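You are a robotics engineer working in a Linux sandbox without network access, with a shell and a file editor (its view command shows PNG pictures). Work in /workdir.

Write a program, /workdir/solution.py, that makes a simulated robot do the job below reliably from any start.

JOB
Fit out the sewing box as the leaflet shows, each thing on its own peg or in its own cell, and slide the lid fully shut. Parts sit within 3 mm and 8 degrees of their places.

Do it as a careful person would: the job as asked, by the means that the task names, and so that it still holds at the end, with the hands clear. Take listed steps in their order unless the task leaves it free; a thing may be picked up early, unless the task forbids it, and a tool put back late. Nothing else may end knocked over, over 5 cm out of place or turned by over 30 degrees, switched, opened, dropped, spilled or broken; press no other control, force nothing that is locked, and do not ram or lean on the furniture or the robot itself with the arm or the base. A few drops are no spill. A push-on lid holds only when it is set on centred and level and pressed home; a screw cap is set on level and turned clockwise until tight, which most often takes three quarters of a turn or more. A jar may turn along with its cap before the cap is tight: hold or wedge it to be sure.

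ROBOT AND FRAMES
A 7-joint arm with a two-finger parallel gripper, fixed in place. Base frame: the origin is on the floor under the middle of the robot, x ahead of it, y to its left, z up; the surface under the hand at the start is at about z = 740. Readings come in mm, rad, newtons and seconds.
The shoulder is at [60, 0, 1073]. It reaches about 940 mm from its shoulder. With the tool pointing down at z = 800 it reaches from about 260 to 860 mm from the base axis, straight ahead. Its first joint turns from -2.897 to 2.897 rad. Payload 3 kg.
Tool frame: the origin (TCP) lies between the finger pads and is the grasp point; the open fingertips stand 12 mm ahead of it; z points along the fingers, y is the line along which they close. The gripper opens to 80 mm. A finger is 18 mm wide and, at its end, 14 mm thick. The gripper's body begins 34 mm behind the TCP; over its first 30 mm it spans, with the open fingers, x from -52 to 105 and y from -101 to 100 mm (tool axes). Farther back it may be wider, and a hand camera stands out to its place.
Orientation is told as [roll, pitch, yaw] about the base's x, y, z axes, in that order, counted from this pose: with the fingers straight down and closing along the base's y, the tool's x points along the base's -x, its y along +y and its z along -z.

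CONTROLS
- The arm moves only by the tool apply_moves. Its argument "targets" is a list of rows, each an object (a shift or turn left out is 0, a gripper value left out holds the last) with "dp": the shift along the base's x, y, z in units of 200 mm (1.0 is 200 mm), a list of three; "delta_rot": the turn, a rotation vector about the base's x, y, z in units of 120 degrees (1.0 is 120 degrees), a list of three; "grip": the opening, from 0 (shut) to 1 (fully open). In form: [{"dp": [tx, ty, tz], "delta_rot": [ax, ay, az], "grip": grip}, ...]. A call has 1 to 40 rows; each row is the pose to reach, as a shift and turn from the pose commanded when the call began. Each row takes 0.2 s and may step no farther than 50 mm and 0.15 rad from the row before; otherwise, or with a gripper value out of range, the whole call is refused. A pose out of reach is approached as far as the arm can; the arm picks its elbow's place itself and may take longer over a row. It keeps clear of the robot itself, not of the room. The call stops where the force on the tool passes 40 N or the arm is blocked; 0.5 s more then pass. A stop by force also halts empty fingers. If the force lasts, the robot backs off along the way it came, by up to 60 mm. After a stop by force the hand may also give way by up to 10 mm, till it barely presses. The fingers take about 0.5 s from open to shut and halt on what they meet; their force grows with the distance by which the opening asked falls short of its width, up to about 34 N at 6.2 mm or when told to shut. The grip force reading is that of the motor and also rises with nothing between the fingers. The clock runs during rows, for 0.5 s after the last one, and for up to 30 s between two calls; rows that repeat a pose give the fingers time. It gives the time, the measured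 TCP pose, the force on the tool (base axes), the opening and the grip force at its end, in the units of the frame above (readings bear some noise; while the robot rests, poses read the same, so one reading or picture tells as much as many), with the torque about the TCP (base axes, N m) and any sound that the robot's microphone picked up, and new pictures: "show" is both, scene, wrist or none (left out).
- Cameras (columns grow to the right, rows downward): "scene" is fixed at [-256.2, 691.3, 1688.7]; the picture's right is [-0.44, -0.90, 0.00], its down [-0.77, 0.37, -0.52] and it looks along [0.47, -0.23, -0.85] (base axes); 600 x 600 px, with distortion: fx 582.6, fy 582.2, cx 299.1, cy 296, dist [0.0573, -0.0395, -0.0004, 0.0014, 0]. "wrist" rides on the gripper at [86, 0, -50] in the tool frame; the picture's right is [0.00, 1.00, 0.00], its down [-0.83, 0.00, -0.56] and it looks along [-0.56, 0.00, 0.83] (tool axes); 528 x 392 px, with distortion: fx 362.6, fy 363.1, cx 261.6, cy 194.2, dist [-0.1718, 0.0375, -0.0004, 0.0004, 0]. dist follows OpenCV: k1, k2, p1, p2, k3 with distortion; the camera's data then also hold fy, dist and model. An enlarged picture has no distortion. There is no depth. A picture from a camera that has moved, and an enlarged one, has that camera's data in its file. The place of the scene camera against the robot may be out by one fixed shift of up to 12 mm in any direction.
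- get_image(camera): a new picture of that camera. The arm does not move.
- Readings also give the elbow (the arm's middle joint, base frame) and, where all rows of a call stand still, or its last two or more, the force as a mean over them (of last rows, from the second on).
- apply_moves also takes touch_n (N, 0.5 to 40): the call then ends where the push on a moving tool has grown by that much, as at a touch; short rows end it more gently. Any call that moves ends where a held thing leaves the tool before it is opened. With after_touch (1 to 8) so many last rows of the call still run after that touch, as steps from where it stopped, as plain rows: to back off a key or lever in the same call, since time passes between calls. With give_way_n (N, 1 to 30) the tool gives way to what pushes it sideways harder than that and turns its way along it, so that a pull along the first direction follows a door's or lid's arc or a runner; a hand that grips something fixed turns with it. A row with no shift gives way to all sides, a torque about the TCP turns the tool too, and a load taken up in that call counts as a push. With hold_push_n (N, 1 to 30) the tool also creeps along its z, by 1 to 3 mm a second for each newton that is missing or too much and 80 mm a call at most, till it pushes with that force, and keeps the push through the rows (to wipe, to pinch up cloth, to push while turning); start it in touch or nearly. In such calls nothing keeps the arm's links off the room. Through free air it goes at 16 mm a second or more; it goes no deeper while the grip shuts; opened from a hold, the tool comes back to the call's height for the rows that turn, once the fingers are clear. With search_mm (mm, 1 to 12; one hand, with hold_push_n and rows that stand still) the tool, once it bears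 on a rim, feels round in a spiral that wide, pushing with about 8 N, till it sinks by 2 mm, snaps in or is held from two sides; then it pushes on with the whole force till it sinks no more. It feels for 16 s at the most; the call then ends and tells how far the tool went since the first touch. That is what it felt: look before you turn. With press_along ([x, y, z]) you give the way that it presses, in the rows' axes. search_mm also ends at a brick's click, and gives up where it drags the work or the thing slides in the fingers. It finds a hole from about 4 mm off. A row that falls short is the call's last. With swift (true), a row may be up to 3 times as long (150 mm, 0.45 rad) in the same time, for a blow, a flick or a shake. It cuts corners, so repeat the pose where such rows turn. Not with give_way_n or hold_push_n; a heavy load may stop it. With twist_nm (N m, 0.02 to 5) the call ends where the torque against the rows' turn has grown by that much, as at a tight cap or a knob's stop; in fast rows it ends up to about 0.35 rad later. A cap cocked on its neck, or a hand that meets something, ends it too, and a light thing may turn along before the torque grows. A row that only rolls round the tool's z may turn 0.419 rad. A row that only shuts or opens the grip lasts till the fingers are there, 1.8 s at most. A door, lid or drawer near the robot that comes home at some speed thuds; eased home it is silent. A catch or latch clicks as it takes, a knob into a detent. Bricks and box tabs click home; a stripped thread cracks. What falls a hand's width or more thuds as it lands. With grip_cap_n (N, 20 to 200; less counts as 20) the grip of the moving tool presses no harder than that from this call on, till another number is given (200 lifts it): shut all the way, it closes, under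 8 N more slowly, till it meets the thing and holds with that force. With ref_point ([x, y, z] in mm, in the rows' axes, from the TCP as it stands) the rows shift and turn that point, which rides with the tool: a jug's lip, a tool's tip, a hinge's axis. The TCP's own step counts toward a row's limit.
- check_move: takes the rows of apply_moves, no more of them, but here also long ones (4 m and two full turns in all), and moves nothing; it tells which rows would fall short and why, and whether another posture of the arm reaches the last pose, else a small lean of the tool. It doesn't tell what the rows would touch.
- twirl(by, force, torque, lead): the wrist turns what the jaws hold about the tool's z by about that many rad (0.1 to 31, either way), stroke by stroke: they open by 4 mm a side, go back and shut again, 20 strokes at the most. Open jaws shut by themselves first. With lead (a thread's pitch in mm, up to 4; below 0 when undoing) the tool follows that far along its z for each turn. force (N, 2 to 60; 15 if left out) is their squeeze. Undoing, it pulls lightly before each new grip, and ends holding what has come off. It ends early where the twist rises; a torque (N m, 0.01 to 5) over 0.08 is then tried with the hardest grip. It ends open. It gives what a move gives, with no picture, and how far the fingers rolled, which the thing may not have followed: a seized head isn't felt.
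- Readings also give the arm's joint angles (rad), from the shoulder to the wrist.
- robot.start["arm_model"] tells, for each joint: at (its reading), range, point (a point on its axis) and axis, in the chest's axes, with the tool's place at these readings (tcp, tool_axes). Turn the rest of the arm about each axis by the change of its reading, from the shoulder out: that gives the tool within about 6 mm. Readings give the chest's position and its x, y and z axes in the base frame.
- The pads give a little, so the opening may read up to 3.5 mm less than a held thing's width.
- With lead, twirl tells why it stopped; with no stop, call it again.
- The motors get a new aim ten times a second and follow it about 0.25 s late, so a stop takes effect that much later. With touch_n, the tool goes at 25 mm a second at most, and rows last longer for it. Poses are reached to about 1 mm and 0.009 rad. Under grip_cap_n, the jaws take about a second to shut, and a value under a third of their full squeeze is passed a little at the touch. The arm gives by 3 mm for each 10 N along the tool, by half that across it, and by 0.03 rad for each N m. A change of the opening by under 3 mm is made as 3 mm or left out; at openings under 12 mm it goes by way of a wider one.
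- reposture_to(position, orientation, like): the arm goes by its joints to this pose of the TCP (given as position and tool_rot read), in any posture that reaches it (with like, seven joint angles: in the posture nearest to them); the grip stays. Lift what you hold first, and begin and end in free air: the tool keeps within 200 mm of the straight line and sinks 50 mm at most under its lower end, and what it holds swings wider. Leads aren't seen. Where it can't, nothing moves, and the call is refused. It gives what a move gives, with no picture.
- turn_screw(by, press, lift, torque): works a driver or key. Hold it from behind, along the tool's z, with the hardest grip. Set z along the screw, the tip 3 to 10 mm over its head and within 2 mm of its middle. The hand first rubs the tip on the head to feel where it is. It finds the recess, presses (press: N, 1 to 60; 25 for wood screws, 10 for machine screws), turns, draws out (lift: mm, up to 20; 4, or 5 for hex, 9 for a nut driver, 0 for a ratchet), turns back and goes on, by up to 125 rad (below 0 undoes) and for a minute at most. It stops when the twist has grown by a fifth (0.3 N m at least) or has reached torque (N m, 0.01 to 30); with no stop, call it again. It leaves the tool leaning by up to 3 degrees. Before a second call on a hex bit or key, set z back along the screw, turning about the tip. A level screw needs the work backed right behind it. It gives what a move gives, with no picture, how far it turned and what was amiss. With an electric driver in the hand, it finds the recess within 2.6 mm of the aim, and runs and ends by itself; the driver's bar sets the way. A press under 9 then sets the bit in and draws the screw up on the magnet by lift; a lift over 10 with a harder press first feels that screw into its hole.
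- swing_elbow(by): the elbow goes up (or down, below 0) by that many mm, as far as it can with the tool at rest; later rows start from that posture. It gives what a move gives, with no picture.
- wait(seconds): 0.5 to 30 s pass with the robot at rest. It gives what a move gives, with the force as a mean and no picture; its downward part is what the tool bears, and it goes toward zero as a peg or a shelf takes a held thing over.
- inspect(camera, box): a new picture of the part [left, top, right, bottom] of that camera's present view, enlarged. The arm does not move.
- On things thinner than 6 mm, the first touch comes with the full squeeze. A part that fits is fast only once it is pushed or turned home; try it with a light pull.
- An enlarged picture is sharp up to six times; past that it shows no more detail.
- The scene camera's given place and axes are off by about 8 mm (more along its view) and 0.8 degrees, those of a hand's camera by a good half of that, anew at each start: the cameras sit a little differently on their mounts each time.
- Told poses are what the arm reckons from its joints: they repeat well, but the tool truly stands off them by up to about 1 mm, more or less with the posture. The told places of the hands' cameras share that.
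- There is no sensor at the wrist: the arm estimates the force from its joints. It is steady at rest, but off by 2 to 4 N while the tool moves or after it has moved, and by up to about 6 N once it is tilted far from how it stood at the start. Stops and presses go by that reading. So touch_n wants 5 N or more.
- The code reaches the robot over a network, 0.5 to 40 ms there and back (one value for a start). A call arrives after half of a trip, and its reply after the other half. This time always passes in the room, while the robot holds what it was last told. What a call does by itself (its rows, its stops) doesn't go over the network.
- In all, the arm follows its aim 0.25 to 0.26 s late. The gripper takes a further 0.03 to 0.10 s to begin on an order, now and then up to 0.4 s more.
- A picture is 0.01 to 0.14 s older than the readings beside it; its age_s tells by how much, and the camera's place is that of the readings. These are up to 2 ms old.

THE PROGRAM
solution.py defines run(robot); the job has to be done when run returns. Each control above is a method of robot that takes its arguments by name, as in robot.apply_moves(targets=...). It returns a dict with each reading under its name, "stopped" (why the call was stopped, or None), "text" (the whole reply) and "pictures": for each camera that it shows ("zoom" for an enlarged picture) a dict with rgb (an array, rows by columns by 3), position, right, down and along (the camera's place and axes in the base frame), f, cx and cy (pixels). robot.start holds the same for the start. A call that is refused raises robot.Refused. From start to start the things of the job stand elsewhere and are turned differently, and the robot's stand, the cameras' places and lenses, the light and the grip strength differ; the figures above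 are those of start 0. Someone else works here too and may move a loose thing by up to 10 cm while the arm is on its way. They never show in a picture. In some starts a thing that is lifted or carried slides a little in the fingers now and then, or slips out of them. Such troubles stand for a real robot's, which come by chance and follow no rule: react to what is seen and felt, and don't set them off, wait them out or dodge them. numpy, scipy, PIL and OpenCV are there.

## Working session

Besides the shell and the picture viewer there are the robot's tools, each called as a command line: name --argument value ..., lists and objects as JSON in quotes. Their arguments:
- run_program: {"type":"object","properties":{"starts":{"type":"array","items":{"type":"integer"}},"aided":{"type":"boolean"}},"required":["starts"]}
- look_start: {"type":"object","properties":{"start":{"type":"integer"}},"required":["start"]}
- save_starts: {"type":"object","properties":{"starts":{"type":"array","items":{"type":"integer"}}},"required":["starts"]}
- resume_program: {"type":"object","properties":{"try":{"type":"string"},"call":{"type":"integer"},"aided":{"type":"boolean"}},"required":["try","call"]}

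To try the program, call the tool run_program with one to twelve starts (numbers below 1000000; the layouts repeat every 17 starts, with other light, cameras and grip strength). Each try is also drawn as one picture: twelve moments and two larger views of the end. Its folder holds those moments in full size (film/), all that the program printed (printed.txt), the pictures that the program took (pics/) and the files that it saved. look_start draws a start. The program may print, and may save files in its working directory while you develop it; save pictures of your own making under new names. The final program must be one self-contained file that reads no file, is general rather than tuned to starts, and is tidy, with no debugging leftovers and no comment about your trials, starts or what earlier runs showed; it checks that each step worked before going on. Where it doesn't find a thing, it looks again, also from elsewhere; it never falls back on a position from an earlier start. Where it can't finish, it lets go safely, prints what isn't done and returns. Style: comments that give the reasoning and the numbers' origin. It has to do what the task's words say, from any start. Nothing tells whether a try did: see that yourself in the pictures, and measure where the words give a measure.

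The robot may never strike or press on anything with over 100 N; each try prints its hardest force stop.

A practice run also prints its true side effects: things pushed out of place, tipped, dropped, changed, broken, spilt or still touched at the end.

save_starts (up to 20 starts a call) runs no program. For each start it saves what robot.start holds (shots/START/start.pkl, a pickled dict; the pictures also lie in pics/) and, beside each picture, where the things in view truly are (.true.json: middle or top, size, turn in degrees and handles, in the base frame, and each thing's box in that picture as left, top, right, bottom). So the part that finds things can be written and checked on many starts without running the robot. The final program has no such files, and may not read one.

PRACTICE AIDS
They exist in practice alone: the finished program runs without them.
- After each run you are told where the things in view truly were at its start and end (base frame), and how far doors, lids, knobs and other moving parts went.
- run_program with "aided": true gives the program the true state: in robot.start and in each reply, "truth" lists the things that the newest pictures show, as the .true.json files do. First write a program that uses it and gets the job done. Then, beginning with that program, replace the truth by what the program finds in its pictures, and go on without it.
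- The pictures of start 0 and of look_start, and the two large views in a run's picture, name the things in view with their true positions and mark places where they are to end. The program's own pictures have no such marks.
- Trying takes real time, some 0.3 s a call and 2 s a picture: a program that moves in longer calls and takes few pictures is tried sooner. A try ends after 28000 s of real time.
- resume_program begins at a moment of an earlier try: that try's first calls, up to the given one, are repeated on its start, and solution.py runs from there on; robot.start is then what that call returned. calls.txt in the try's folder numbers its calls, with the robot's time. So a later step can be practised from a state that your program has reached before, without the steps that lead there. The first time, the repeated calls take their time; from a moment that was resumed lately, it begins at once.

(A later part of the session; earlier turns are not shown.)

run_program --starts '[34,35,36,37,38,39,40,41,42,43,44,45]' --aided true

```text
start 34: the program ran to its end; ended at 778 s after 391 calls; force stops 0; side effects: none; picture: runs/017_start34/film.png
truly, at the start (base frame, mm): walnut sewing box middle [352.0, 571.0, 778.0], turned -45.0 degrees; long divider middle [45.0, 808.0, 757.0], turned -136.0 degrees; short divider middle [147.0, 719.0, 772.0], turned 45.0 degrees; short divider middle [183.0, 684.0, 772.0], turned 45.0 degrees; pink silk reel middle [584.0, 426.0, 766.0], turned -177.0 degrees; orange silk reel middle [483.0, 467.0, 766.0], turned 160.0 degrees; green silk reel middle [521.0, 532.0, 766.0], turned 132.0 degrees; purple silk reel middle [556.0, 488.0, 766.0], turned 133.0 degrees; brass thimble middle [694.0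, 485.0, 750.0], turned -154.0 degrees; bobbin block middle [44.0, 526.0, 763.0], turned -111.0 degrees; cream bobbin middle [477.0, 342.0, 755.0], turned -30.0 degrees; cream bobbin middle [364.0, 229.0, 755.0], turned -158.0 degrees; cream bobbin middle [277.0, 282.0, 755.0], turned 14.0 degrees; cream bobbin middle [321.0, 257.0, 755.0], turned 167.0 degrees; red pincushion middle [-68.0, 618.0, 767.0], turned -21.0 degrees; round tape measure middle [465.0, 176.0, 758.0], turned 50.0 degrees
truly, at the end (base frame, mm): walnut sewing box middle [350.0, 572.0, 778.0], turned -45.0 degrees; long divider middle [358.0, 581.0, 771.0], turned -45.0 degrees; short divider middle [304.0, 579.0, 771.0], turned 45.0 degrees; short divider middle [356.0, 526.0, 771.0], turned 45.0 degrees; pink silk reel middle [320.0, 662.0, 771.0], turned -71.0 degrees; orange silk reel middle [350.0, 632.0, 771.0], turned 145.0 degrees; green silk reel middle [380.0, 602.0, 771.0], turned 146.0 degrees; purple silk reel middle [410.0, 573.0, 771.0], turned 73.0 degrees; brass thimble middle [439.0, 543.0, 780.0], turned -153.0 degrees; bobbin block middle [329.0, 551.0, 768.0], turned 135.0 degrees; cream bobbin middle [353.0, 554.0, 778.0], turned 21.0 degrees; cream bobbin middle [305.0, 548.0, 778.0], turned 125.0 degrees; cream bobbin middle [327.0, 527.0, 778.0], turned -86.0 degrees; cream bobbin middle [332.0, 575.0, 778.0], turned -85.0 degrees; red pincushion middle [277.0, 605.0, 772.0], turned 114.0 degrees; round tape measure middle [384.0, 499.0, 763.0], turned -46.0 degrees
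Done: all parts are in place and the lid is shut.

start 35: the program ran to its end; ended at 1130 s after 595 calls; force stops 0; side effects: none; picture: runs/017_start35/film.png
truly, at the start (base frame, mm): walnut sewing box middle [390.0, 460.0, 778.0], turned -45.0 degrees; long divider middle [152.0, 644.0, 772.0], turned 45.0 degrees; short divider middle [186.0, 610.0, 772.0], turned 45.0 degrees; short divider middle [221.0, 575.0, 772.0], turned 45.0 degrees; pink silk reel middle [667.0, 254.0, 766.0], turned -7.0 degrees; orange silk reel middle [661.0, 353.0, 752.0], turned 123.0 degrees; green silk reel middle [796.0, 370.0, 757.0], turned -94.0 degrees; purple silk reel middle [503.0, 504.0, 757.0], turned -151.0 degrees; brass thimble middle [518.0, 311.0, 759.0], turned 33.0 degrees; bobbin block middle [146.0, 499.0, 763.0], turned 142.0 degrees; cream bobbin middle [327.0, 182.0, 755.0], turned -158.0 degrees; cream bobbin middle [235.0, 214.0, 746.0], turned -59.0 degrees; cream bobbin middle [454.0, 198.0, 755.0], turned 127.0 degrees; cream bobbin middle [447.0, 18.0, 755.0], turned -136.0 degrees; red pincushion middle [22.0, 598.0, 767.0], turned -75.0 degrees; round tape measure middle [471.0, 132.0, 758.0], turned 53.0 degrees
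truly, at the end (base frame, mm): walnut sewing box middle [297.0, 554.0, 778.0], turned -51.0 degrees; long divider middle [307.0, 562.0, 771.0], turned -51.0 degrees; short divider middle [252.0, 565.0, 771.0], turned -141.0 degrees; short divider middle [300.0, 508.0, 771.0], turned 39.0 degrees; pink silk reel middle [277.0, 646.0, 771.0], turned 107.0 degrees; orange silk reel middle [304.0, 613.0, 771.0], turned 14.0 degrees; green silk reel middle [331.0, 581.0, 771.0], turned -176.0 degrees; purple silk reel middle [357.0, 549.0, 771.0], turned -172.0 degrees; brass thimble middle [384.0, 516.0, 780.0], turned -32.0 degrees; bobbin block middle [278.0, 536.0, 768.0], turned 135.0 degrees; cream bobbin middle [303.0, 538.0, 778.0], turned -28.0 degrees; cream bobbin middle [276.0, 512.0, 778.0], turned -131.0 degrees; cream bobbin middle [281.0, 560.0, 778.0], turned -113.0 degrees; cream bobbin middle [254.0, 534.0, 778.0], turned -29.0 degrees; red pincushion middle [228.0, 594.0, 772.0], turned -96.0 degrees; round tape measure middle [325.0, 478.0, 763.0], turned -51.0 degrees
Done: all parts are in place and the lid is shut.

start 36: the program ran to its end; ended at 820 s after 425 calls; force stops 0; side effects: none; picture: runs/017_start36/film.png
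truly, at the start (base frame, mm): walnut sewing box middle [460.0, 531.0, 778.0], turned -45.0 degrees; long divider middle [190.0, 725.0, 766.0], turned -115.0 degrees; short divider middle [257.0, 681.0, 772.0], turned 45.0 degrees; short divider middle [292.0, 646.0, 772.0], turned 45.0 degrees; pink silk reel middle [601.0, 341.0, 766.0], turned 157.0 degrees; orange silk reel middle [786.0, 407.0, 757.0], turned 26.0 degrees; green silk reel middle [634.0, 424.0, 766.0], turned -128.0 degrees; purple silk reel middle [649.0, 475.0, 766.0], turned -148.0 degrees; brass thimble middle [737.0, 471.0, 750.0], turned 13.0 degrees; bobbin block middle [156.0, 537.0, 763.0], turned -154.0 degrees; cream bobbin middle [270.0, 540.0, 755.0], turned -18.0 degrees; cream bobbin middle [535.0, 257.0, 755.0], turned 69.0 degrees; cream bobbin middle [372.0, 210.0, 749.0], turned -43.0 degrees; cream bobbin middle [534.0, 364.0, 755.0], turned 71.0 degrees; red pincushion middle [66.0, 630.0, 767.0], turned 153.0 degrees; round tape measure middle [421.0, 259.0, 758.0], turned 40.0 degrees
truly, at the end (base frame, mm): walnut sewing box middle [460.0, 534.0, 778.0], turned -45.0 degrees; long divider middle [469.0, 543.0, 771.0], turned -45.0 degrees; short divider middle [467.0, 489.0, 771.0], turned 45.0 degrees; short divider middle [415.0, 541.0, 771.0], turned -135.0 degrees; pink silk reel middle [431.0, 624.0, 771.0], turned -113.0 degrees; orange silk reel middle [461.0, 594.0, 771.0], turned 69.0 degrees; green silk reel middle [490.0, 564.0, 771.0], turned -68.0 degrees; purple silk reel middle [520.0, 535.0, 771.0], turned -119.0 degrees; brass thimble middle [550.0, 505.0, 780.0], turned -18.0 degrees; bobbin block middle [441.0, 515.0, 768.0], turned 137.0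 degrees; cream bobbin middle [417.0, 512.0, 778.0], turned -133.0 degrees; cream bobbin middle [443.0, 539.0, 778.0], turned 144.0 degrees; cream bobbin middle [440.0, 490.0, 778.0], turned -170.0 degrees; cream bobbin middle [466.0, 518.0, 778.0], turned 131.0 degrees; red pincushion middle [387.0, 567.0, 772.0], turned 39.0 degrees; round tape measure middle [494.0, 462.0, 763.0], turned -46.0 degrees
Done: all parts are in place and the lid is shut.

start 37: the program ran to its end; ended at 776 s after 735 calls; force stops 0; side effects: none; picture: runs/017_start37/film.png
truly, at the start (base frame, mm): walnut sewing box middle [460.0, 531.0, 778.0], turned -45.0 degrees; long divider middle [223.0, 715.0, 772.0], turned 45.0 degrees; short divider middle [257.0, 681.0, 772.0], turned 45.0 degrees; short divider middle [292.0, 646.0, 772.0], turned 45.0 degrees; pink silk reel middle [588.0, 574.0, 757.0], turned 151.0 degrees; orange silk reel middle [720.0, 455.0, 757.0], turned -47.0 degrees; green silk reel middle [787.0, 360.0, 757.0], turned -32.0 degrees; purple silk reel middle [551.0, 620.0, 752.0], turned -37.0 degrees; brass thimble middle [703.0, 373.0, 759.0], turned -127.0 degrees; bobbin block middle [171.0, 512.0, 763.0], turned 73.0 degrees; cream bobbin middle [483.0, 250.0, 755.0], turned 127.0 degrees; cream bobbin middle [550.0, 356.0, 755.0], turned -53.0 degrees; cream bobbin middle [503.0, 302.0, 755.0], turned 71.0 degrees; cream bobbin middle [439.0, 227.0, 755.0], turned -16.0 degrees; red pincushion middle [116.0, 752.0, 758.0], turned -29.0 degrees; round tape measure middle [573.0, 160.0, 758.0], turned 164.0 degrees
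truly, at the end (base frame, mm): walnut sewing box middle [460.0, 531.0, 778.0], turned -45.0 degrees; long divider middle [469.0, 540.0, 771.0], turned -45.0 degrees; short divider middle [414.0, 537.0, 771.0], turned 45.0 degrees; short divider middle [467.0, 486.0, 771.0], turned 45.0 degrees; pink silk reel middle [430.0, 621.0, 771.0], turned -163.0 degrees; orange silk reel middle [461.0, 591.0, 771.0], turned -16.0 degrees; green silk reel middle [490.0, 561.0, 771.0], turned 13.0 degrees; purple silk reel middle [596.0, 267.0, 766.0], turned 126.0 degrees; brass thimble middle [703.0, 373.0, 759.0], turned -127.0 degrees; bobbin block middle [171.0, 512.0, 763.0], turned 73.0 degrees; cream bobbin middle [483.0, 250.0, 755.0], turned 127.0 degrees; cream bobbin middle [550.0, 356.0, 755.0], turned -53.0 degrees; cream bobbin middle [503.0, 302.0, 755.0], turned 71.0 degrees; cream bobbin middle [439.0, 227.0, 755.0], turned -16.0 degrees; red pincushion middle [116.0, 752.0, 758.0], turned -29.0 degrees; round tape measure middle [573.0, 160.0, 758.0], turned 164.0 degrees
Not done: the purple reel is not seen in its place; the thimble is not seen in its place; the bobbin block is not seen in its place; the bobbin is not seen in its place; the bobbin is not seen in its place; the bobbin is not seen in its place; the bobbin is not seen in its place; the tape measure is not seen in its place; the pincushion is not seen in its place; the lid is not shut

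start 38: the program ran to its end; ended at 959 s after 615 calls; force stops 0; side effects: none; picture: runs/017_start38/film.png
truly, at the start (base frame, mm): walnut sewing box middle [460.0, 460.0, 778.0], turned -45.0 degrees; long divider middle [223.0, 644.0, 772.0], turned 45.0 degrees; short divider middle [257.0, 610.0, 772.0], turned 45.0 degrees; short divider middle [292.0, 575.0, 772.0], turned 45.0 degrees; pink silk reel middle [586.0, 340.0, 766.0], turned 42.0 degrees; orange silk reel middle [666.0, 410.0, 757.0], turned -121.0 degrees; green silk reel middle [757.0, 330.0, 757.0], turned -98.0 degrees; purple silk reel middle [834.0, 349.0, 757.0], turned 65.0 degrees; brass thimble middle [750.0, 271.0, 759.0], turned -30.0 degrees; bobbin block middle [201.0, 486.0, 763.0], turned -92.0 degrees; cream bobbin middle [503.0, 289.0, 755.0], turned -111.0 degrees; cream bobbin middle [421.0, 170.0, 755.0], turned -162.0 degrees; cream bobbin middle [564.0, 103.0, 755.0], turned -159.0 degrees; cream bobbin middle [503.0, 19.0, 749.0], turned -51.0 degrees; red pincushion middle [84.0, 668.0, 758.0], turned -58.0 degrees; round tape measure middle [512.0, 137.0, 758.0], turned -109.0 degrees
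truly, at the end (base frame, mm): walnut sewing box middle [460.0, 461.0, 778.0], turned -45.0 degrees; long divider middle [469.0, 470.0, 771.0], turned -45.0 degrees; short divider middle [415.0, 468.0, 771.0], turned 45.0 degrees; short divider middle [467.0, 416.0, 771.0], turned 45.0 degrees; pink silk reel middle [431.0, 551.0, 771.0], turned 163.0 degrees; orange silk reel middle [461.0, 521.0, 771.0], turned -62.0 degrees; green silk reel middle [491.0, 491.0, 771.0], turned -68.0 degrees; purple silk reel middle [521.0, 462.0, 771.0], turned 48.0 degrees; brass thimble middle [549.0, 431.0, 780.0], turned 0.0 degrees; bobbin block middle [440.0, 440.0, 768.0], turned 134.0 degrees; cream bobbin middle [465.0, 442.0, 778.0], turned 111.0 degrees; cream bobbin middle [416.0, 438.0, 778.0], turned 175.0 degrees; cream bobbin middle [443.0, 464.0, 778.0], turned -25.0 degrees; cream bobbin middle [274.0, 350.0, 758.0], turned 36.0 degrees; red pincushion middle [84.0, 668.0, 758.0], turned -58.0 degrees; round tape measure middle [134.0, 533.0, 758.0], turned -76.0 degrees
Stopped: the box is no longer in sight
Not done: the bobbin is not seen in its place; the tape measure is not seen in its place; the pincushion is not seen in its place; the lid is not shut

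start 39: the program ran to its end; ended at 856 s after 438 calls; force stops 0; side effects: none; picture: runs/017_start39/film.png
truly, at the start (base frame, mm): walnut sewing box middle [385.0, 606.0, 778.0], turned -53.0 degrees; long divider middle [117.0, 750.0, 772.0], turned 45.0 degrees; short divider middle [151.0, 716.0, 772.0], turned 45.0 degrees; short divider middle [186.0, 681.0, 772.0], turned 45.0 degrees; pink silk reel middle [633.0, 357.0, 766.0], turned 124.0 degrees; orange silk reel middle [599.0, 500.0, 752.0], turned 139.0 degrees; green silk reel middle [424.0, 426.0, 766.0], turned -123.0 degrees; purple silk reel middle [486.0, 407.0, 766.0], turned -97.0 degrees; brass thimble middle [688.0, 466.0, 750.0], turned 80.0 degrees; bobbin block middle [134.0, 579.0, 763.0], turned -126.0 degrees; cream bobbin middle [270.0, 272.0, 755.0], turned -120.0 degrees; cream bobbin middle [407.0, 376.0, 755.0], turned -18.0 degrees; cream bobbin middle [328.0, 226.0, 755.0], turned -127.0 degrees; cream bobbin middle [338.0, 337.0, 755.0], turned -65.0 degrees; red pincushion middle [10.0, 552.0, 767.0], turned -98.0 degrees; round tape measure middle [425.0, 250.0, 758.0], turned 148.0 degrees
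truly, at the end (base frame, mm): walnut sewing box middle [384.0, 608.0, 778.0], turned -53.0 degrees; long divider middle [394.0, 616.0, 771.0], turned -53.0 degrees; short divider middle [340.0, 622.0, 771.0], turned 37.0 degrees; short divider middle [384.0, 563.0, 771.0], turned 37.0 degrees; pink silk reel middle [368.0, 701.0, 771.0], turned -124.0 degrees; orange silk reel middle [394.0, 668.0, 771.0], turned 78.0 degrees; green silk reel middle [418.0, 634.0, 771.0], turned -100.0 degrees; purple silk reel middle [444.0, 600.0, 771.0], turned 134.0 degrees; brass thimble middle [469.0, 566.0, 780.0], turned 58.0 degrees; bobbin block middle [362.0, 591.0, 768.0], turned 128.0 degrees; cream bobbin middle [338.0, 591.0, 778.0], turned 111.0 degrees; cream bobbin middle [387.0, 590.0, 778.0], turned -145.0 degrees; cream bobbin middle [368.0, 615.0, 778.0], turned 151.0 degrees; cream bobbin middle [357.0, 567.0, 778.0], turned -163.0 degrees; red pincushion middle [319.0, 652.0, 772.0], turned 29.0 degrees; round tape measure middle [407.0, 532.0, 763.0], turned -55.0 degrees
Done: all parts are in place and the lid is shut.

start 40: the program ran to its end; ended at 994 s after 509 calls; force stops 0; side effects: none; picture: runs/017_start40/film.png
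truly, at the start (base frame, mm): walnut sewing box middle [460.0, 531.0, 778.0], turned -45.0 degrees; long divider middle [175.0, 781.0, 752.0], turned 6.0 degrees; short divider middle [257.0, 681.0, 772.0], turned 45.0 degrees; short divider middle [292.0, 646.0, 772.0], turned 45.0 degrees; pink silk reel middle [735.0, 451.0, 757.0], turned -24.0 degrees; orange silk reel middle [545.0, 621.0, 757.0], turned -156.0 degrees; green silk reel middle [596.0, 582.0, 757.0], turned 91.0 degrees; purple silk reel middle [813.0, 456.0, 757.0], turned -83.0 degrees; brass thimble middle [773.0, 315.0, 748.0], turned -100.0 degrees; bobbin block middle [146.0, 462.0, 763.0], turned -134.0 degrees; cream bobbin middle [530.0, 132.0, 755.0], turned -101.0 degrees; cream bobbin middle [479.0, 214.0, 755.0], turned -133.0 degrees; cream bobbin middle [380.0, 243.0, 755.0], turned -43.0 degrees; cream bobbin middle [455.0, 129.0, 749.0], turned -40.0 degrees; red pincushion middle [17.0, 721.0, 758.0], turned 11.0 degrees; round tape measure middle [586.0, 152.0, 758.0], turned 131.0 degrees
truly, at the end (base frame, mm): walnut sewing box middle [459.0, 530.0, 778.0], turned -45.0 degrees; long divider middle [468.0, 539.0, 771.0], turned -45.0 degrees; short divider middle [466.0, 485.0, 771.0], turned 45.0 degrees; short divider middle [413.0, 537.0, 771.0], turned 45.0 degrees; pink silk reel middle [430.0, 620.0, 771.0], turned 20.0 degrees; orange silk reel middle [460.0, 590.0, 771.0], turned -142.0 degrees; green silk reel middle [489.0, 560.0, 771.0], turned 106.0 degrees; purple silk reel middle [519.0, 531.0, 771.0], turned 111.0 degrees; brass thimble middle [548.0, 500.0, 780.0], turned -177.0 degrees; bobbin block middle [439.0, 510.0, 768.0], turned 134.0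 degrees; cream bobbin middle [415.0, 508.0, 778.0], turned -42.0 degrees; cream bobbin middle [463.0, 512.0, 778.0], turned -61.0 degrees; cream bobbin middle [442.0, 535.0, 778.0], turned -72.0 degrees; cream bobbin middle [436.0, 486.0, 778.0], turned -100.0 degrees; red pincushion middle [387.0, 564.0, 772.0], turned 36.0 degrees; round tape measure middle [492.0, 458.0, 763.0], turned -36.0 degrees
Done: all parts are in place and the lid is shut.

start 41: the program ran to its end; ended at 876 s after 460 calls; force stops 0; side effects: none; picture: runs/017_start41/film.png
truly, at the start (base frame, mm): walnut sewing box middle [814.0, 121.0, 778.0], turned -93.0 degrees; long divider middle [785.0, 401.0, 766.0], turned -89.0 degrees; short divider middle [713.0, 400.0, 772.0], turned 0.0 degrees; short divider middle [713.0, 350.0, 772.0], turned 0.0 degrees; pink silk reel middle [900.0, -99.0, 757.0], turned 61.0 degrees; orange silk reel middle [800.0, -195.0, 766.0], turned -55.0 degrees; green silk reel middle [816.0, -56.0, 766.0], turned -139.0 degrees; purple silk reel middle [755.0, -71.0, 766.0], turned 156.0 degrees; brass thimble middle [862.0, -38.0, 750.0], turned 130.0 degrees; bobbin block middle [505.0, 357.0, 763.0], turned -14.0 degrees; cream bobbin middle [550.0, -218.0, 750.0], turned -154.0 degrees; cream bobbin middle [509.0, -93.0, 755.0], turned -137.0 degrees; cream bobbin middle [570.0, -102.0, 755.0], turned -87.0 degrees; cream bobbin middle [470.0, -3.0, 751.0], turned 39.0 degrees; red pincushion middle [645.0, 493.0, 767.0], turned -176.0 degrees; round tape measure middle [474.0, -153.0, 757.0], turned 168.0 degrees
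truly, at the end (base frame, mm): walnut sewing box middle [813.0, 123.0, 778.0], turned -93.0 degrees; long divider middle [826.0, 122.0, 771.0], turned -93.0 degrees; short divider middle [784.0, 87.0, 771.0], turned -3.0 degrees; short divider middle [788.0, 161.0, 771.0], turned -4.0 degrees; pink silk reel middle [861.0, 204.0, 771.0], turned 112.0 degrees; orange silk reel middle [859.0, 162.0, 771.0], turned 32.0 degrees; green silk reel middle [857.0, 120.0, 771.0], turned -112.0 degrees; purple silk reel middle [854.0, 78.0, 771.0], turned -163.0 degrees; brass thimble middle [851.0, 36.0, 780.0], turned -130.0 degrees; bobbin block middle [785.0, 124.0, 768.0], turned -95.0 degrees; cream bobbin middle [765.0, 110.0, 778.0], turned -89.0 degrees; cream bobbin middle [803.0, 107.0, 778.0], turned -96.0 degrees; cream bobbin middle [806.0, 138.0, 778.0], turned 178.0 degrees; cream bobbin middle [768.0, 142.0, 778.0], turned -145.0 degrees; red pincushion middle [789.0, 199.0, 772.0], turned -59.0 degrees; round tape measure middle [782.0, 50.0, 763.0], turned -92.0 degrees
Done: all parts are in place and the lid is shut.

start 42: the program ran to its end; ended at 885 s after 460 calls; force stops 0; side effects: none; picture: runs/017_start42/film.png
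truly, at the start (base frame, mm): walnut sewing box middle [390.0, 602.0, 778.0], turned -45.0 degrees; long divider middle [243.0, 829.0, 766.0], turned -50.0 degrees; short divider middle [186.0, 752.0, 772.0], turned 45.0 degrees; short divider middle [221.0, 716.0, 772.0], turned 45.0 degrees; pink silk reel middle [606.0, 453.0, 766.0], turned 179.0 degrees; orange silk reel middle [556.0, 414.0, 766.0], turned -93.0 degrees; green silk reel middle [720.0, 388.0, 752.0], turned -135.0 degrees; purple silk reel middle [628.0, 547.0, 752.0], turned -42.0 degrees; brass thimble middle [719.0, 507.0, 750.0], turned -84.0 degrees; bobbin block middle [148.0, 605.0, 763.0], turned -108.0 degrees; cream bobbin middle [273.0, 323.0, 751.0], turned 131.0 degrees; cream bobbin middle [455.0, 453.0, 755.0], turned 93.0 degrees; cream bobbin middle [382.0, 365.0, 755.0], turned 57.0 degrees; cream bobbin middle [324.0, 259.0, 749.0], turned -36.0 degrees; red pincushion middle [17.0, 758.0, 764.0], turned 74.0 degrees; round tape measure middle [430.0, 337.0, 758.0], turned -34.0 degrees
truly, at the end (base frame, mm): walnut sewing box middle [388.0, 603.0, 778.0], turned -45.0 degrees; long divider middle [397.0, 612.0, 771.0], turned -45.0 degrees; short divider middle [342.0, 610.0, 771.0], turned 45.0 degrees; short divider middle [395.0, 558.0, 771.0], turned -135.0 degrees; pink silk reel middle [359.0, 693.0, 771.0], turned -75.0 degrees; orange silk reel middle [389.0, 664.0, 771.0], turned -63.0 degrees; green silk reel middle [419.0, 634.0, 771.0], turned 162.0 degrees; purple silk reel middle [448.0, 604.0, 771.0], turned -169.0 degrees; brass thimble middle [479.0, 575.0, 780.0], turned -99.0 degrees; bobbin block middle [370.0, 585.0, 768.0], turned 136.0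 degrees; cream bobbin middle [345.0, 582.0, 778.0], turned -53.0 degrees; cream bobbin middle [372.0, 609.0, 778.0], turned 75.0 degrees; cream bobbin middle [394.0, 588.0, 778.0], turned 132.0 degrees; cream bobbin middle [368.0, 560.0, 778.0], turned -126.0 degrees; red pincushion middle [316.0, 636.0, 772.0], turned 131.0 degrees; round tape measure middle [422.0, 532.0, 763.0], turned -40.0 degrees
Done: all parts are in place and the lid is shut.

start 43: the program ran to its end; ended at 1071 s after 779 calls; force stops 0; side effects: none; picture: runs/017_start43/film.png
truly, at the start (base frame, mm): walnut sewing box middle [460.0, 531.0, 778.0], turned -45.0 degrees; long divider middle [157.0, 780.0, 757.0], turned -123.0 degrees; short divider middle [257.0, 681.0, 772.0], turned 45.0 degrees; short divider middle [292.0, 646.0, 772.0], turned 45.0 degrees; pink silk reel middle [754.0, 344.0, 766.0], turned 14.0 degrees; orange silk reel middle [561.0, 368.0, 766.0], turned -146.0 degrees; green silk reel middle [780.0, 412.0, 757.0], turned -48.0 degrees; purple silk reel middle [731.0, 439.0, 757.0], turned 109.0 degrees; brass thimble middle [612.0, 419.0, 759.0], turned -15.0 degrees; bobbin block middle [220.0, 535.0, 763.0], turned -29.0 degrees; cream bobbin middle [462.0, 240.0, 755.0], turned -38.0 degrees; cream bobbin middle [429.0, 162.0, 746.0], turned 28.0 degrees; cream bobbin middle [536.0, 331.0, 755.0], turned 81.0 degrees; cream bobbin middle [530.0, 75.0, 746.0], turned 162.0 degrees; red pincushion middle [-3.0, 688.0, 758.0], turned -54.0 degrees; round tape measure middle [384.0, 227.0, 758.0], turned 133.0 degrees
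truly, at the end (base frame, mm): walnut sewing box middle [460.0, 531.0, 778.0], turned -45.0 degrees; long divider middle [469.0, 540.0, 771.0], turned -45.0 degrees; short divider middle [415.0, 538.0, 771.0], turned 45.0 degrees; short divider middle [467.0, 485.0, 771.0], turned 45.0 degrees; pink silk reel middle [431.0, 621.0, 771.0], turned 134.0 degrees; orange silk reel middle [460.0, 591.0, 771.0], turned 139.0 degrees; green silk reel middle [491.0, 561.0, 771.0], turned -3.0 degrees; purple silk reel middle [520.0, 532.0, 771.0], turned 138.0 degrees; brass thimble middle [550.0, 502.0, 780.0], turned -135.0 degrees; bobbin block middle [440.0, 511.0, 768.0], turned -45.0 degrees; cream bobbin middle [465.0, 514.0, 778.0], turned 23.0 degrees; cream bobbin middle [524.0, 278.0, 755.0], turned -22.0 degrees; cream bobbin middle [443.0, 535.0, 778.0], turned 57.0 degrees; cream bobbin middle [530.0, 75.0, 746.0], turned 162.0 degrees; red pincushion middle [-3.0, 688.0, 758.0], turned -54.0 degrees; round tape measure middle [384.0, 227.0, 758.0], turned 133.0 degrees
Not done: the short divider is not seen in its place; the short divider is not seen in its place; the bobbin is not seen in its place; the bobbin is not seen in its place; the tape measure is not seen in its place; the pincushion is not seen in its place; the lid is not shut

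start 44: the program ran to its end; ended at 860 s after 439 calls; force stops 0; side effects: none; picture: runs/017_start44/film.png
truly, at the start (base frame, mm): walnut sewing box middle [460.0, 531.0, 778.0], turned -45.0 degrees; long divider middle [226.0, 795.0, 766.0], turned 25.0 degrees; short divider middle [257.0, 681.0, 772.0], turned 45.0 degrees; short divider middle [292.0, 646.0, 772.0], turned 45.0 degrees; pink silk reel middle [729.0, 387.0, 766.0], turned -77.0 degrees; orange silk reel middle [712.0, 449.0, 752.0], turned -53.0 degrees; green silk reel middle [637.0, 377.0, 766.0], turned 162.0 degrees; purple silk reel middle [779.0, 457.0, 757.0], turned -176.0 degrees; brass thimble middle [662.0, 462.0, 759.0], turned -45.0 degrees; bobbin block middle [217.0, 592.0, 763.0], turned -140.0 degrees; cream bobbin middle [442.0, 153.0, 751.0], turned 157.0 degrees; cream bobbin middle [542.0, 334.0, 755.0], turned -50.0 degrees; cream bobbin middle [490.0, 182.0, 755.0], turned 154.0 degrees; cream bobbin middle [509.0, 99.0, 755.0], turned 124.0 degrees; red pincushion middle [69.0, 626.0, 767.0], turned -166.0 degrees; round tape measure middle [448.0, 238.0, 758.0], turned -94.0 degrees
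truly, at the end (base frame, mm): walnut sewing box middle [458.0, 531.0, 778.0], turned -45.0 degrees; long divider middle [467.0, 540.0, 771.0], turned -45.0 degrees; short divider middle [413.0, 538.0, 771.0], turned 45.0 degrees; short divider middle [465.0, 485.0, 771.0], turned -135.0 degrees; pink silk reel middle [429.0, 621.0, 771.0], turned 43.0 degrees; orange silk reel middle [459.0, 591.0, 771.0], turned 58.0 degrees; green silk reel middle [489.0, 561.0, 771.0], turned 132.0 degrees; purple silk reel middle [518.0, 532.0, 771.0], turned -176.0 degrees; brass thimble middle [548.0, 502.0, 780.0], turned -180.0 degrees; bobbin block middle [438.0, 510.0, 768.0], turned 135.0 degrees; cream bobbin middle [436.0, 486.0, 778.0], turned -174.0 degrees; cream bobbin middle [441.0, 535.0, 778.0], turned -35.0 degrees; cream bobbin middle [463.0, 513.0, 778.0], turned -129.0 degrees; cream bobbin middle [414.0, 508.0, 778.0], turned 138.0 degrees; red pincushion middle [386.0, 564.0, 772.0], turned 89.0 degrees; round tape measure middle [492.0, 458.0, 763.0], turned -45.0 degrees
Done: all parts are in place and the lid is shut.

start 45: the program ran to its end; ended at 958 s after 494 calls; force stops 0; side effects: none; picture: runs/017_start45/film.png
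truly, at the start (base frame, mm): walnut sewing box middle [390.0, 611.0, 778.0], turned -45.0 degrees; long divider middle [152.0, 794.0, 772.0], turned 45.0 degrees; short divider middle [186.0, 760.0, 772.0], turned 45.0 degrees; short divider middle [222.0, 725.0, 772.0], turned 45.0 degrees; pink silk reel middle [575.0, 556.0, 766.0], turned 80.0 degrees; orange silk reel middle [743.0, 437.0, 752.0], turned 127.0 degrees; green silk reel middle [555.0, 493.0, 766.0], turned -168.0 degrees; purple silk reel middle [523.0, 657.0, 752.0], turned -51.0 degrees; brass thimble middle [623.0, 509.0, 759.0], turned -54.0 degrees; bobbin block middle [142.0, 602.0, 763.0], turned -80.0 degrees; cream bobbin middle [513.0, 382.0, 755.0], turned 141.0 degrees; cream bobbin middle [367.0, 344.0, 755.0], turned -91.0 degrees; cream bobbin middle [423.0, 225.0, 755.0], turned 126.0 degrees; cream bobbin middle [243.0, 348.0, 746.0], turned -15.0 degrees; red pincushion middle [26.0, 783.0, 763.0], turned -102.0 degrees; round tape measure middle [478.0, 171.0, 755.0], turned -89.0 degrees
truly, at the end (base frame, mm): walnut sewing box middle [385.0, 615.0, 778.0], turned -45.0 degrees; long divider middle [394.0, 624.0, 771.0], turned -45.0 degrees; short divider middle [392.0, 570.0, 771.0], turned 46.0 degrees; short divider middle [340.0, 622.0, 771.0], turned 45.0 degrees; pink silk reel middle [356.0, 705.0, 771.0], turned 126.0 degrees; orange silk reel middle [386.0, 675.0, 771.0], turned 5.0 degrees; green silk reel middle [416.0, 646.0, 771.0], turned -153.0 degrees; purple silk reel middle [446.0, 616.0, 771.0], turned -30.0 degrees; brass thimble middle [476.0, 587.0, 780.0], turned -24.0 degrees; bobbin block middle [367.0, 596.0, 768.0], turned 135.0 degrees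; cream bobbin middle [370.0, 620.0, 778.0], turned -114.0 degrees; cream bobbin middle [343.0, 593.0, 778.0], turned 179.0 degrees; cream bobbin middle [392.0, 598.0, 778.0], turned 156.0 degrees; cream bobbin middle [364.0, 571.0, 778.0], turned -29.0 degrees; red pincushion middle [313.0, 648.0, 772.0], turned -7.0 degrees; round tape measure middle [420.0, 543.0, 763.0], turned -45.0 degrees
Done: all parts are in place and the lid is shut.
```

```bash
cd /workdir && python3 dev/sm.py 017_start35 | cut -c1-190 | tail -60
```

```text
[340s p57] STOP touch r15 [418.5, 489.9, 823.7] [0.4, -1.3, 1.4] 25.1 []
[341s p58] hold 0.21 moved [0. 0.1 0.1] turned [-0. -0.3 0.] w 25.1 | e [3.5 -0.4 -0.9] tilt 10 yaw -139.0
[346s p58] STOP touch r15 [419.9, 490.0, 823.6] [0.7, 1.4, 1.4] 25.1 []
[347s p59] hold 0.21 moved [-0.2 0. 0.1] turned [-0.1 0.2 0.] w 25.1 | e [2.7 0.5 -0.7] tilt 11 yaw -140.0
[352s p59] STOP touch r14 [417.4, 490.6, 824.0] [-1.0, -0.1, 2.2] 25.1 []
[356s p60] hold 0.17 moved [-0.1 -0.1 -0.] turned [0.1 0.2 -0.] w 25.1 | e [2.8 -2.5 -0.5] tilt 11 yaw 160.0
[360s p60] let go  [285.1 -101.9 -3.3] force [-0.6 -0.8 6.1]
   ok: gre 57/64 0.6, pur 65/60 0.4, thi 53/37 0.7, bob 56/36 1.7, bob 70/58 0.7, bob 69/55 0.8, bob 58/57 0.8
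[640s p104] locate bobbin fit0.48 find0.48 [65.5 -283.2 -3.] tilt 0 yaw -0 | e [0.6 -0.7 -0.9] tilt 0 yaw -59.0
[640s p104] plan False cost 25.7 grip 4.9 w 20.2 rooms [0.6 7.4] (tilt 7 spin -51 r 278) (tilt 7 spin -72 r 541)
[657s p106] hold 0.47 moved [0.1 0.5 0.3] turned [-0.2 -0.2 -0.] w 18.3 | e [-0.3 -0.1 -0.3] tilt 0 yaw -104.0
[661s p106] let go  [236.3 -18.8 -21.1] force [-0.1 1.1 4.3]
   ok: bob 69/54 0.8, tap 71/63 1.3, pin 50/49 1.2
[805s p132] recheck ['0.8', '0.2', '0.4', '0.8', '0.4', '0.4', '0.5', '0.6', '1.6', '0.8', '1.0', '0.7', '0.8', '1.1', '1.0']
[844s p133] STOP None [209.5, 320.4, 917.0] [1.2, -0.9, 0.7] 80.0 ['out of reach, approached as far as the arm can: row 8 (row 8: joint 3, 7 at its end (1 is at the shoulder); short by 19.0 
[844s p134] locate lid fit0.73 [2.3 -182.7 11.5] tilt 0 yaw -45 
[844s p134] lid depth 0.0 [-231.2 -182.7 -50.2] [-0.1 -0.1 -0.1]
[848s p136] locate box fit0.73 [-0. 0. 29.5] tilt 0 yaw -45 | e [-0.1 0.2 -1.2] tilt 0 yaw -45.0
[857s p139] hold 0.57 moved [-0.1 0.3 -1.1] turned [0.6 0.1 -0.1] w 22.9 
[862s p140] hold 0.35 moved [0.1 0.4 -0.6] turned [0.7 -0. 0.2] w 22.9 
[871s p142] lid depth 15.8 [-15.8 -0.5 0.5] [0.2 0.3 0.1]
[871s p143] watch [14.9] force [2.1 -0.8 -0.1]
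[879s p144] hold 0.59 moved [0.3 0.1 -0.5] turned [0.5 0.3 0.3] w 22.9 
[885s p144] let go  force [0.9 1.1 1.2]
[895s p146] locate lid fit0.67 [209.9 -149.5 12.5] tilt 0 yaw -75 
[895s p146] lid depth 0.0 [-23.6 -149.5 -49.2] [0. -0. -29.7]
[900s p148] locate box fit0.42 find [0. 0. 29.5] tilt 0 yaw -45 | e [9. -10.1 -0.4] tilt 0 yaw -45.0
[915s p151] hold 0.59 moved [0.2 0.3 -1.] turned [0.5 0.2 0.1] w 22.9 
[919s p152] hold 0.36 moved [0.1 0.4 -0.6] turned [0.6 -0. 0.1] w 22.9 
[926s p154] lid depth 15.1 [-15.1 -0.1 1.6] [-0. 0. 0.2]
[930s p155] lid depth 40.0 [-40. 0.2 2.2] [-0.1 -0.1 0.3]
[934s p156] let go  force [4.9 -3.5 0.9]
[945s p158] track box False 0.07 [388. 459.9 748.1] -45.1
[954s p160] locate lid fit0.00 find0.47 fit0.50 [106.1 -1.9 21.1] tilt 5 yaw -42 
[954s p160] lid depth 0.0 [-128.4 -2. -40.6] [3.1 3.3 3.5]
[968s p162] hold 0.45 moved [-0.4 -1.3 11.2] turned [-1.6 8.2 0.] w 22.6 
[974s p162] let go  force [1.2 0.9 4.2]
[984s p164] locate lid fit0.74 [209.9 -85.2 11.3] tilt 0 yaw -0 
[984s p164] lid depth 0.0 [-23.6 -85.2 -50.4] [-0. -0. 44.8]
[1001s p170] locate box fit0.09 find find0.17,0.17 find0.55 fit0.54 find0.53,0.25 [-0. -0. 29.5] tilt 0 yaw -50 | e [-0.1 -1. -0.4] tilt 0 yaw -49.0
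[1012s p173] hold 0.63 moved [-0.3 0.2 -1.3] turned [0.9 0. 0.] w 22.9 
[1016s p174] hold 0.57 moved [0. 0.1 -0.2] turned [0.2 0. -0.] w 22.9 
[1024s p176] lid depth 14.2 [-14.2 1.5 2.] [-0.1 0.1 -0.2]
[1024s p177] watch [10.8] force [4.7 -3.2 -0.8]
[1031s p178] hold 0.57 moved [-0.5 -0.1 -0.5] turned [0.5 0.9 -0.6] w 22.9 
[1037s p178] let go  force [0.9 0.8 1.]
[1048s p180] locate lid fit0.66 [309.2 -96.8 11.8] tilt 0 yaw -75 
[1048s p180] lid depth 0.0 [75.7 -96.8 -49.9] [-0. 0. -25.8]
[1053s p182] locate box fit0.34 find [0. 0. 29.5] tilt 0 yaw -50 | e [5. -6.5 -0.2] tilt 0 yaw -50.0
[1069s p185] hold 0.54 moved [0.1 0.2 -0.8] turned [0.4 0.2 0.1] w 22.9 
[1073s p186] hold 0.54 moved [0.1 0.3 -0.2] turned [0.2 0.1 0.] w 22.9 
[1081s p188] lid depth 15.7 [-15.7 0.1 -0.8] [-0. -0. 0.1]
[1086s p189] lid depth 40.5 [-40.5 -0.6 -0.6] [-0. -0. 0.3]
[1091s p190] let go  force [1.5 0.4 0.6]
[1101s p192] track box True 0.49 [302. 547.2 748.4] -50.4
[1101s p192] locate lid fit0.70 [104.2 0.5 60.] tilt 0 yaw -50 
[1101s p192] lid depth 129.3 [-129.3 0.5 -1.7] [0. -0. 0.]
[1128s p194] locate lid fit0.65 [-0.6 0.5 60.8] tilt 0 yaw -51 
[1128s p194] lid depth 234.1 [-234.1 0.5 -0.9] [0. -0. 0.]
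[1130s p194] end cpu 172s mem 243 MB
```

```bash
cd /workdir && python3 dev/sm.py 017_start37 | cut -c1-190 | head -75; tail -3 runs/017_start37/trace.txt
```

```text
== 017_start37
[71s p16] locate divider holder find0.67 find0.60 find0.51 find0.62 find0.73,0.72,0.69 fit0.60 [-249.9 -38.1 8.8] tilt 0 yaw 135 
   ok: lon 56/56 0.6
[124s p24] locate short divider fit0.46 find0.46 [-250.1 -37. 23.5] tilt 0 yaw 45 | e [0.5 -0.3 -0.5] tilt 0 yaw 45.0
[124s p24] plan True cost 0.0 grip 0.0 w 5 rooms [8.4 10.] (tilt 0 spin -74 r 709) (tilt 0 spin -57 r 643)
[136s p26] hold 0.42 moved [-0.1 0.2 0.6] turned [-0.2 0.2 0.1] w 4.5 | e [1. -0. -0.2] tilt 1 yaw 45.0
[136s p26] track box True 0.57 [460.4 531. 747.9] -45.0
[143s p26] let go  [-0.2 0. -0.2] force [-0.7 -0.3 3.4]
[152s p28] track box True 0.66 [459.7 530. 748.] -44.9
[152s p28] seat short divider fit0.39 find0.39,0.30,0.21 s0.37 HOME err 0.8 mm 0.0 deg [-0.4 -0.3 -0.6] | e [-0.1 -0.8 -0.6] tilt 0 yaw 45.0
   ok: sho 47/41 0.6, pin 64/60 0.3, ora 69/62 0.6, gre 62/61 0.4
[313s p54] locate purple reel fit0.60 [2.1 127.9 3.8] tilt 90 yaw -38 | e [0.6 -0.5 -0.3] tilt 90 yaw -37.0
[313s p54] plan False cost 7.9 grip 1.5 w 25.9 rooms [2.3 8.5] (tilt 5 spin -44 r 790) (tilt 5 spin -71 r 602)
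[328s p56] hold 0.47 moved [0.1 0.3 0.8] turned [-0.1 -0.7 -0.6] w 24.9 | e [0.1 -0.4 0.1] tilt 90 yaw -90.0
[332s p56] let go  [243.9 -131.3 -9.3] force [2.1 -0.1 2.]
[339s p58] locate purple reel fit0.62 [286.4 -88.6 12.6] tilt 90 yaw -91 | e [-0.1 -0.5 -0.5] tilt 90 yaw -90.0
[339s p58] plan False cost 6.6 grip 0.0 w 25.9 rooms [6.2 8.5] (tilt 45 spin 108 r 592) (tilt 30 spin -71 r 598)
[359s p60] hold 0.52 moved [-0.1 0.1 -0.1] turned [0. 0.3 -0.1] w 25.2 | e [0.9 -0.6 -0.4] tilt 165 yaw 125.0
[363s p60] let go  [243.7 -131.3 -2.6] force [1.9 -0.3 2.2]
[367s p60] STOP None [588.9, 265.1, 853.1] [0.6, -0.3, -0.6] 79.8 ['out of reach, approached as far as the arm can: row 5 (row 5: joint 5, 6 at its end (1 is at the shoulder); short by 3.0 m
[368s p61] STOP None [587.6, 264.0, 853.7] [0.8, 0.2, -0.9] 79.8 ['out of reach, approached as far as the arm can: row 3 (row 3: joint 5, 6 at its end (1 is at the shoulder); short by 2.0 mm
[368s p62] locate purple reel fit0.19 find0.56 [282.8 -91.4 17.4] tilt 0 yaw -0 | e [0.3 -0.9 -0.7] tilt 180 yaw 126.0
[368s p62] plan True cost 3.0 grip 0.4 w 25.9 rooms [10. 8.1] (tilt 0 spin 64 r 599) (tilt 0 spin -64 r 703)
[370s p62] STOP None [587.0, 263.4, 852.4] [2.3, 0.5, -1.7] 39.6 ['out of reach, approached as far as the arm can: row 2 (row 2: joint 5, 6 at its end (1 is at the shoulder); short by 3.0 mm
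[370s p62] grasp False opening 39.6
[371s p62] STOP None [585.7, 262.9, 851.7] [1.3, 0.7, -1.2] 79.8 ['out of reach, approached as far as the arm can: row 1 (row 1: joint 5, 6 at its end (1 is at the shoulder); short by 1.0 mm
[372s p63] STOP None [584.3, 262.1, 850.1] [0.7, 1.5, -1.7] 79.8 ['out of reach, approached as far as the arm can: row 1 (row 1: joint 5, 6 at its end (1 is at the shoulder); short by 3.0 mm
[372s p64] locate purple reel fit0.59 find0.59 [282.7 -91.5 17.4] tilt 0 yaw -0 | e [0.2 -1. -0.7] tilt 180 yaw 126.0
[372s p64] plan True cost 3.0 grip 0.4 w 25.9 rooms [10. 8.1] (tilt 0 spin 49 r 599) (tilt 0 spin -64 r 703)
[374s p64] STOP None [583.4, 260.9, 849.4] [0.9, 0.4, -0.6] 39.6 ['out of reach, approached as far as the arm can: row 2 (row 2: joint 5, 6 at its end (1 is at the shoulder); short by 3.0 mm
[374s p64] grasp False opening 39.6
[375s p64] STOP None [582.9, 261.7, 850.6] [1.8, 0.3, -1.0] 79.8 ['out of reach, approached as far as the arm can: row 3 (row 3: joint 5, 6 at its end (1 is at the shoulder); short by 1.0 mm
[376s p65] STOP None [582.2, 259.6, 850.5] [1.3, 0.0, -0.9] 79.8 ['out of reach, approached as far as the arm can: row 3 (row 3: joint 5, 6 at its end (1 is at the shoulder); short by 2.0 mm
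[376s p66] locate purple reel fit0.53 find0.53 [282.3 -91.8 17.5] tilt 0 yaw -0 | e [-0.3 -0.9 -0.6] tilt 180 yaw 126.0
[376s p66] plan True cost 3.0 grip 0.4 w 25.9 rooms [10. 8.1] (tilt 0 spin 79 r 598) (tilt 0 spin -64 r 703)
[378s p66] STOP None [580.7, 258.9, 848.6] [0.7, 0.3, -1.5] 39.6 ['out of reach, approached as far as the arm can: row 2 (row 2: joint 5, 6 at its end (1 is at the shoulder); short by 3.0 mm
[378s p66] grasp False opening 39.6
[379s p66] STOP None [580.3, 258.5, 851.1] [0.8, 0.1, -1.1] 79.8 ['out of reach, approached as far as the arm can: row 3 (row 3: joint 5, 6 at its end (1 is at the shoulder); short by 2.0 mm
[380s p67] STOP None [579.6, 257.7, 850.3] [0.1, 0.1, -0.5] 79.8 ['out of reach, approached as far as the arm can: row 3 (row 3: joint 5, 6 at its end (1 is at the shoulder); short by 2.0 mm
[380s p68] locate purple reel fit0.65 [282.5 -91.6 17.4] tilt 0 yaw -0 | e [0. -0.9 -0.8] tilt 180 yaw 126.0
[380s p68] plan True cost 3.0 grip 0.4 w 25.9 rooms [10. 8.1] (tilt 0 spin 94 r 598) (tilt 0 spin -64 r 703)
[382s p68] STOP None [579.7, 256.9, 848.7] [0.1, 0.4, -0.1] 39.6 ['out of reach, approached as far as the arm can: row 2 (row 2: joint 5, 6 at its end (1 is at the shoulder); short by 3.0 mm
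[382s p68] grasp False opening 39.6
[383s p68] STOP None [578.7, 256.6, 850.6] [0.8, 0.6, -1.1] 79.8 ['out of reach, approached as far as the arm can: row 3 (row 3: joint 5, 6 at its end (1 is at the shoulder); short by 2.0 mm
[384s p69] STOP None [576.9, 256.7, 850.0] [1.4, 1.1, -0.9] 79.8 ['out of reach, approached as far as the arm can: row 3 (row 3: joint 5, 6 at its end (1 is at the shoulder); short by 3.0 mm
[384s p70] locate purple reel fit0.67 [282.6 -91.8 17.4] tilt 0 yaw -0 | e [-0.1 -1.1 -0.8] tilt 180 yaw 126.0
[384s p70] plan True cost 3.0 grip 0.4 w 25.9 rooms [10. 8.1] (tilt 0 spin 4 r 598) (tilt 0 spin -64 r 703)
[385s p70] STOP None [577.2, 256.3, 849.0] [1.1, 0.9, -0.5] 39.6 ['out of reach, approached as far as the arm can: row 1 (row 1: joint 5, 6 at its end (1 is at the shoulder); short by 3.0 mm
[385s p70] grasp False opening 39.6
[386s p70] STOP None [576.6, 255.6, 851.0] [0.9, 0.4, -0.6] 79.8 ['out of reach, approached as far as the arm can: row 3 (row 3: joint 5, 6 at its end (1 is at the shoulder); short by 3.0 mm
[388s p71] STOP None [575.3, 256.2, 849.7] [0.1, 0.6, -1.2] 79.8 ['out of reach, approached as far as the arm can: row 3 (row 3: joint 5, 6 at its end (1 is at the shoulder); short by 3.0 mm
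[388s p72] locate purple reel fit0.65 [282.4 -91.7 17.4] tilt 0 yaw -0 | e [-0.2 -0.9 -0.7] tilt 180 yaw 126.0
[388s p72] plan True cost 3.0 grip 0.4 w 25.9 rooms [10. 8.1] (tilt 0 spin 34 r 598) (tilt 0 spin -64 r 703)
[390s p72] STOP None [575.1, 255.9, 848.8] [1.3, -0.3, -1.7] 39.6 ['out of reach, approached as far as the arm can: row 1 (row 1: joint 5, 6 at its end (1 is at the shoulder); short by 3.0 m
[390s p72] grasp False opening 39.6
[391s p72] STOP None [574.6, 255.0, 850.8] [1.4, 0.1, -1.6] 79.8 ['out of reach, approached as far as the arm can: row 3 (row 3: joint 5, 6 at its end (1 is at the shoulder); short by 4.0 mm
[392s p73] STOP None [573.1, 256.3, 850.4] [1.1, 1.3, -0.4] 79.8 ['out of reach, approached as far as the arm can: row 3 (row 3: joint 5, 6 at its end (1 is at the shoulder); short by 3.0 mm
[392s p74] locate purple reel fit0.66 [282.4 -91.6 17.5] tilt 0 yaw -0 | e [-0.1 -0.8 -0.6] tilt 180 yaw 126.0
[392s p74] plan True cost 3.0 grip 0.4 w 25.9 rooms [10. 8.1] (tilt 0 spin 19 r 598) (tilt 0 spin -64 r 703)
[393s p74] STOP None [572.7, 255.1, 847.7] [1.5, 0.9, -0.6] 39.6 ['out of reach, approached as far as the arm can: row 1 (row 1: joint 5, 6 at its end (1 is at the shoulder); short by 3.0 mm
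[393s p74] grasp False opening 39.6
[394s p74] STOP None [572.8, 255.3, 851.8] [1.1, 1.0, -0.3] 79.8 ['out of reach, approached as far as the arm can: row 3 (row 3: joint 5, 6 at its end (1 is at the shoulder); short by 6.0 mm
[395s p75] STOP None [571.2, 255.2, 850.3] [0.6, 0.3, -0.1] 79.8 ['out of reach, approached as far as the arm can: row 1 (row 1: joint 5, 6 at its end (1 is at the shoulder); short by 3.0 mm
[395s p76] locate purple reel fit0.63 [282.4 -91.7 17.5] tilt 0 yaw -0 | e [-0.1 -0.9 -0.6] tilt 180 yaw 126.0
[395s p76] plan True cost 3.0 grip 0.4 w 25.9 rooms [10. 8.1] (tilt 0 spin -101 r 598) (tilt 0 spin -64 r 703)
[397s p76] STOP None [570.9, 254.5, 849.2] [0.8, -0.1, -0.8] 39.6 ['out of reach, approached as far as the arm can: row 1 (row 1: joint 5, 6 at its end (1 is at the shoulder); short by 4.0 m
[397s p76] grasp False opening 39.6
[398s p76] STOP None [570.8, 254.5, 850.5] [0.5, -0.2, -1.2] 79.8 ['out of reach, approached as far as the arm can: row 3 (row 3: joint 5, 6 at its end (1 is at the shoulder); short by 6.0 m
[400s p77] STOP None [570.1, 253.7, 849.5] [0.8, 0.7, -1.2] 79.8 ['out of reach, approached as far as the arm can: row 3 (row 3: joint 5, 6 at its end (1 is at the shoulder); short by 3.0 mm
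[400s p78] locate purple reel fit0.66 [282.6 -91.6 17.2] tilt 0 yaw -0 | e [0. -1. -0.9] tilt 180 yaw 126.0
[400s p78] plan True cost 3.0 grip 0.4 w 25.9 rooms [10. 8.1] (tilt 0 spin -11 r 598) (tilt 0 spin -64 r 703)
[401s p78] STOP None [570.0, 253.4, 848.6] [0.9, 0.6, -1.7] 39.6 ['out of reach, approached as far as the arm can: row 1 (row 1: joint 5, 6 at its end (1 is at the shoulder); short by 6.0 mm
[401s p78] grasp False opening 39.6
[402s p78] STOP None [569.9, 253.5, 851.3] [1.1, 0.3, -1.2] 79.8 ['out of reach, approached as far as the arm can: row 3 (row 3: joint 5, 6 at its end (1 is at the shoulder); short by 7.0 mm
[403s p79] STOP None [569.4, 253.7, 850.3] [0.3, 0.1, -1.0] 79.8 ['out of reach, approached as far as the arm can: row 1 (row 1: joint 5, 6 at its end (1 is at the shoulder); short by 3.0 mm
[775s p315] locate pincushion find find find find NONE 
[775s p315] recheck  ['0.8', '0.6', '0.7', '0.2', '0.5', '0.2', 'inf', '208.0', 'inf', 'inf', 'inf', 'inf', 'inf', 'inf', 'inf']
[776s p315] end cpu 204s mem 266 MBTraceback (most recent call last):
  File "/workdir/dev/sm.py", line 21, in <module>
    if l and not any(w in l for w in ('grasp True','stock box')) and not ('watch' in l and max(map(abs,vec(l,'watch')))<2): print(short(l))
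                                                                                                                            ~~~~~^^^^^^^^^^
BrokenPipeError: [Errno 32] Broken pipe
```

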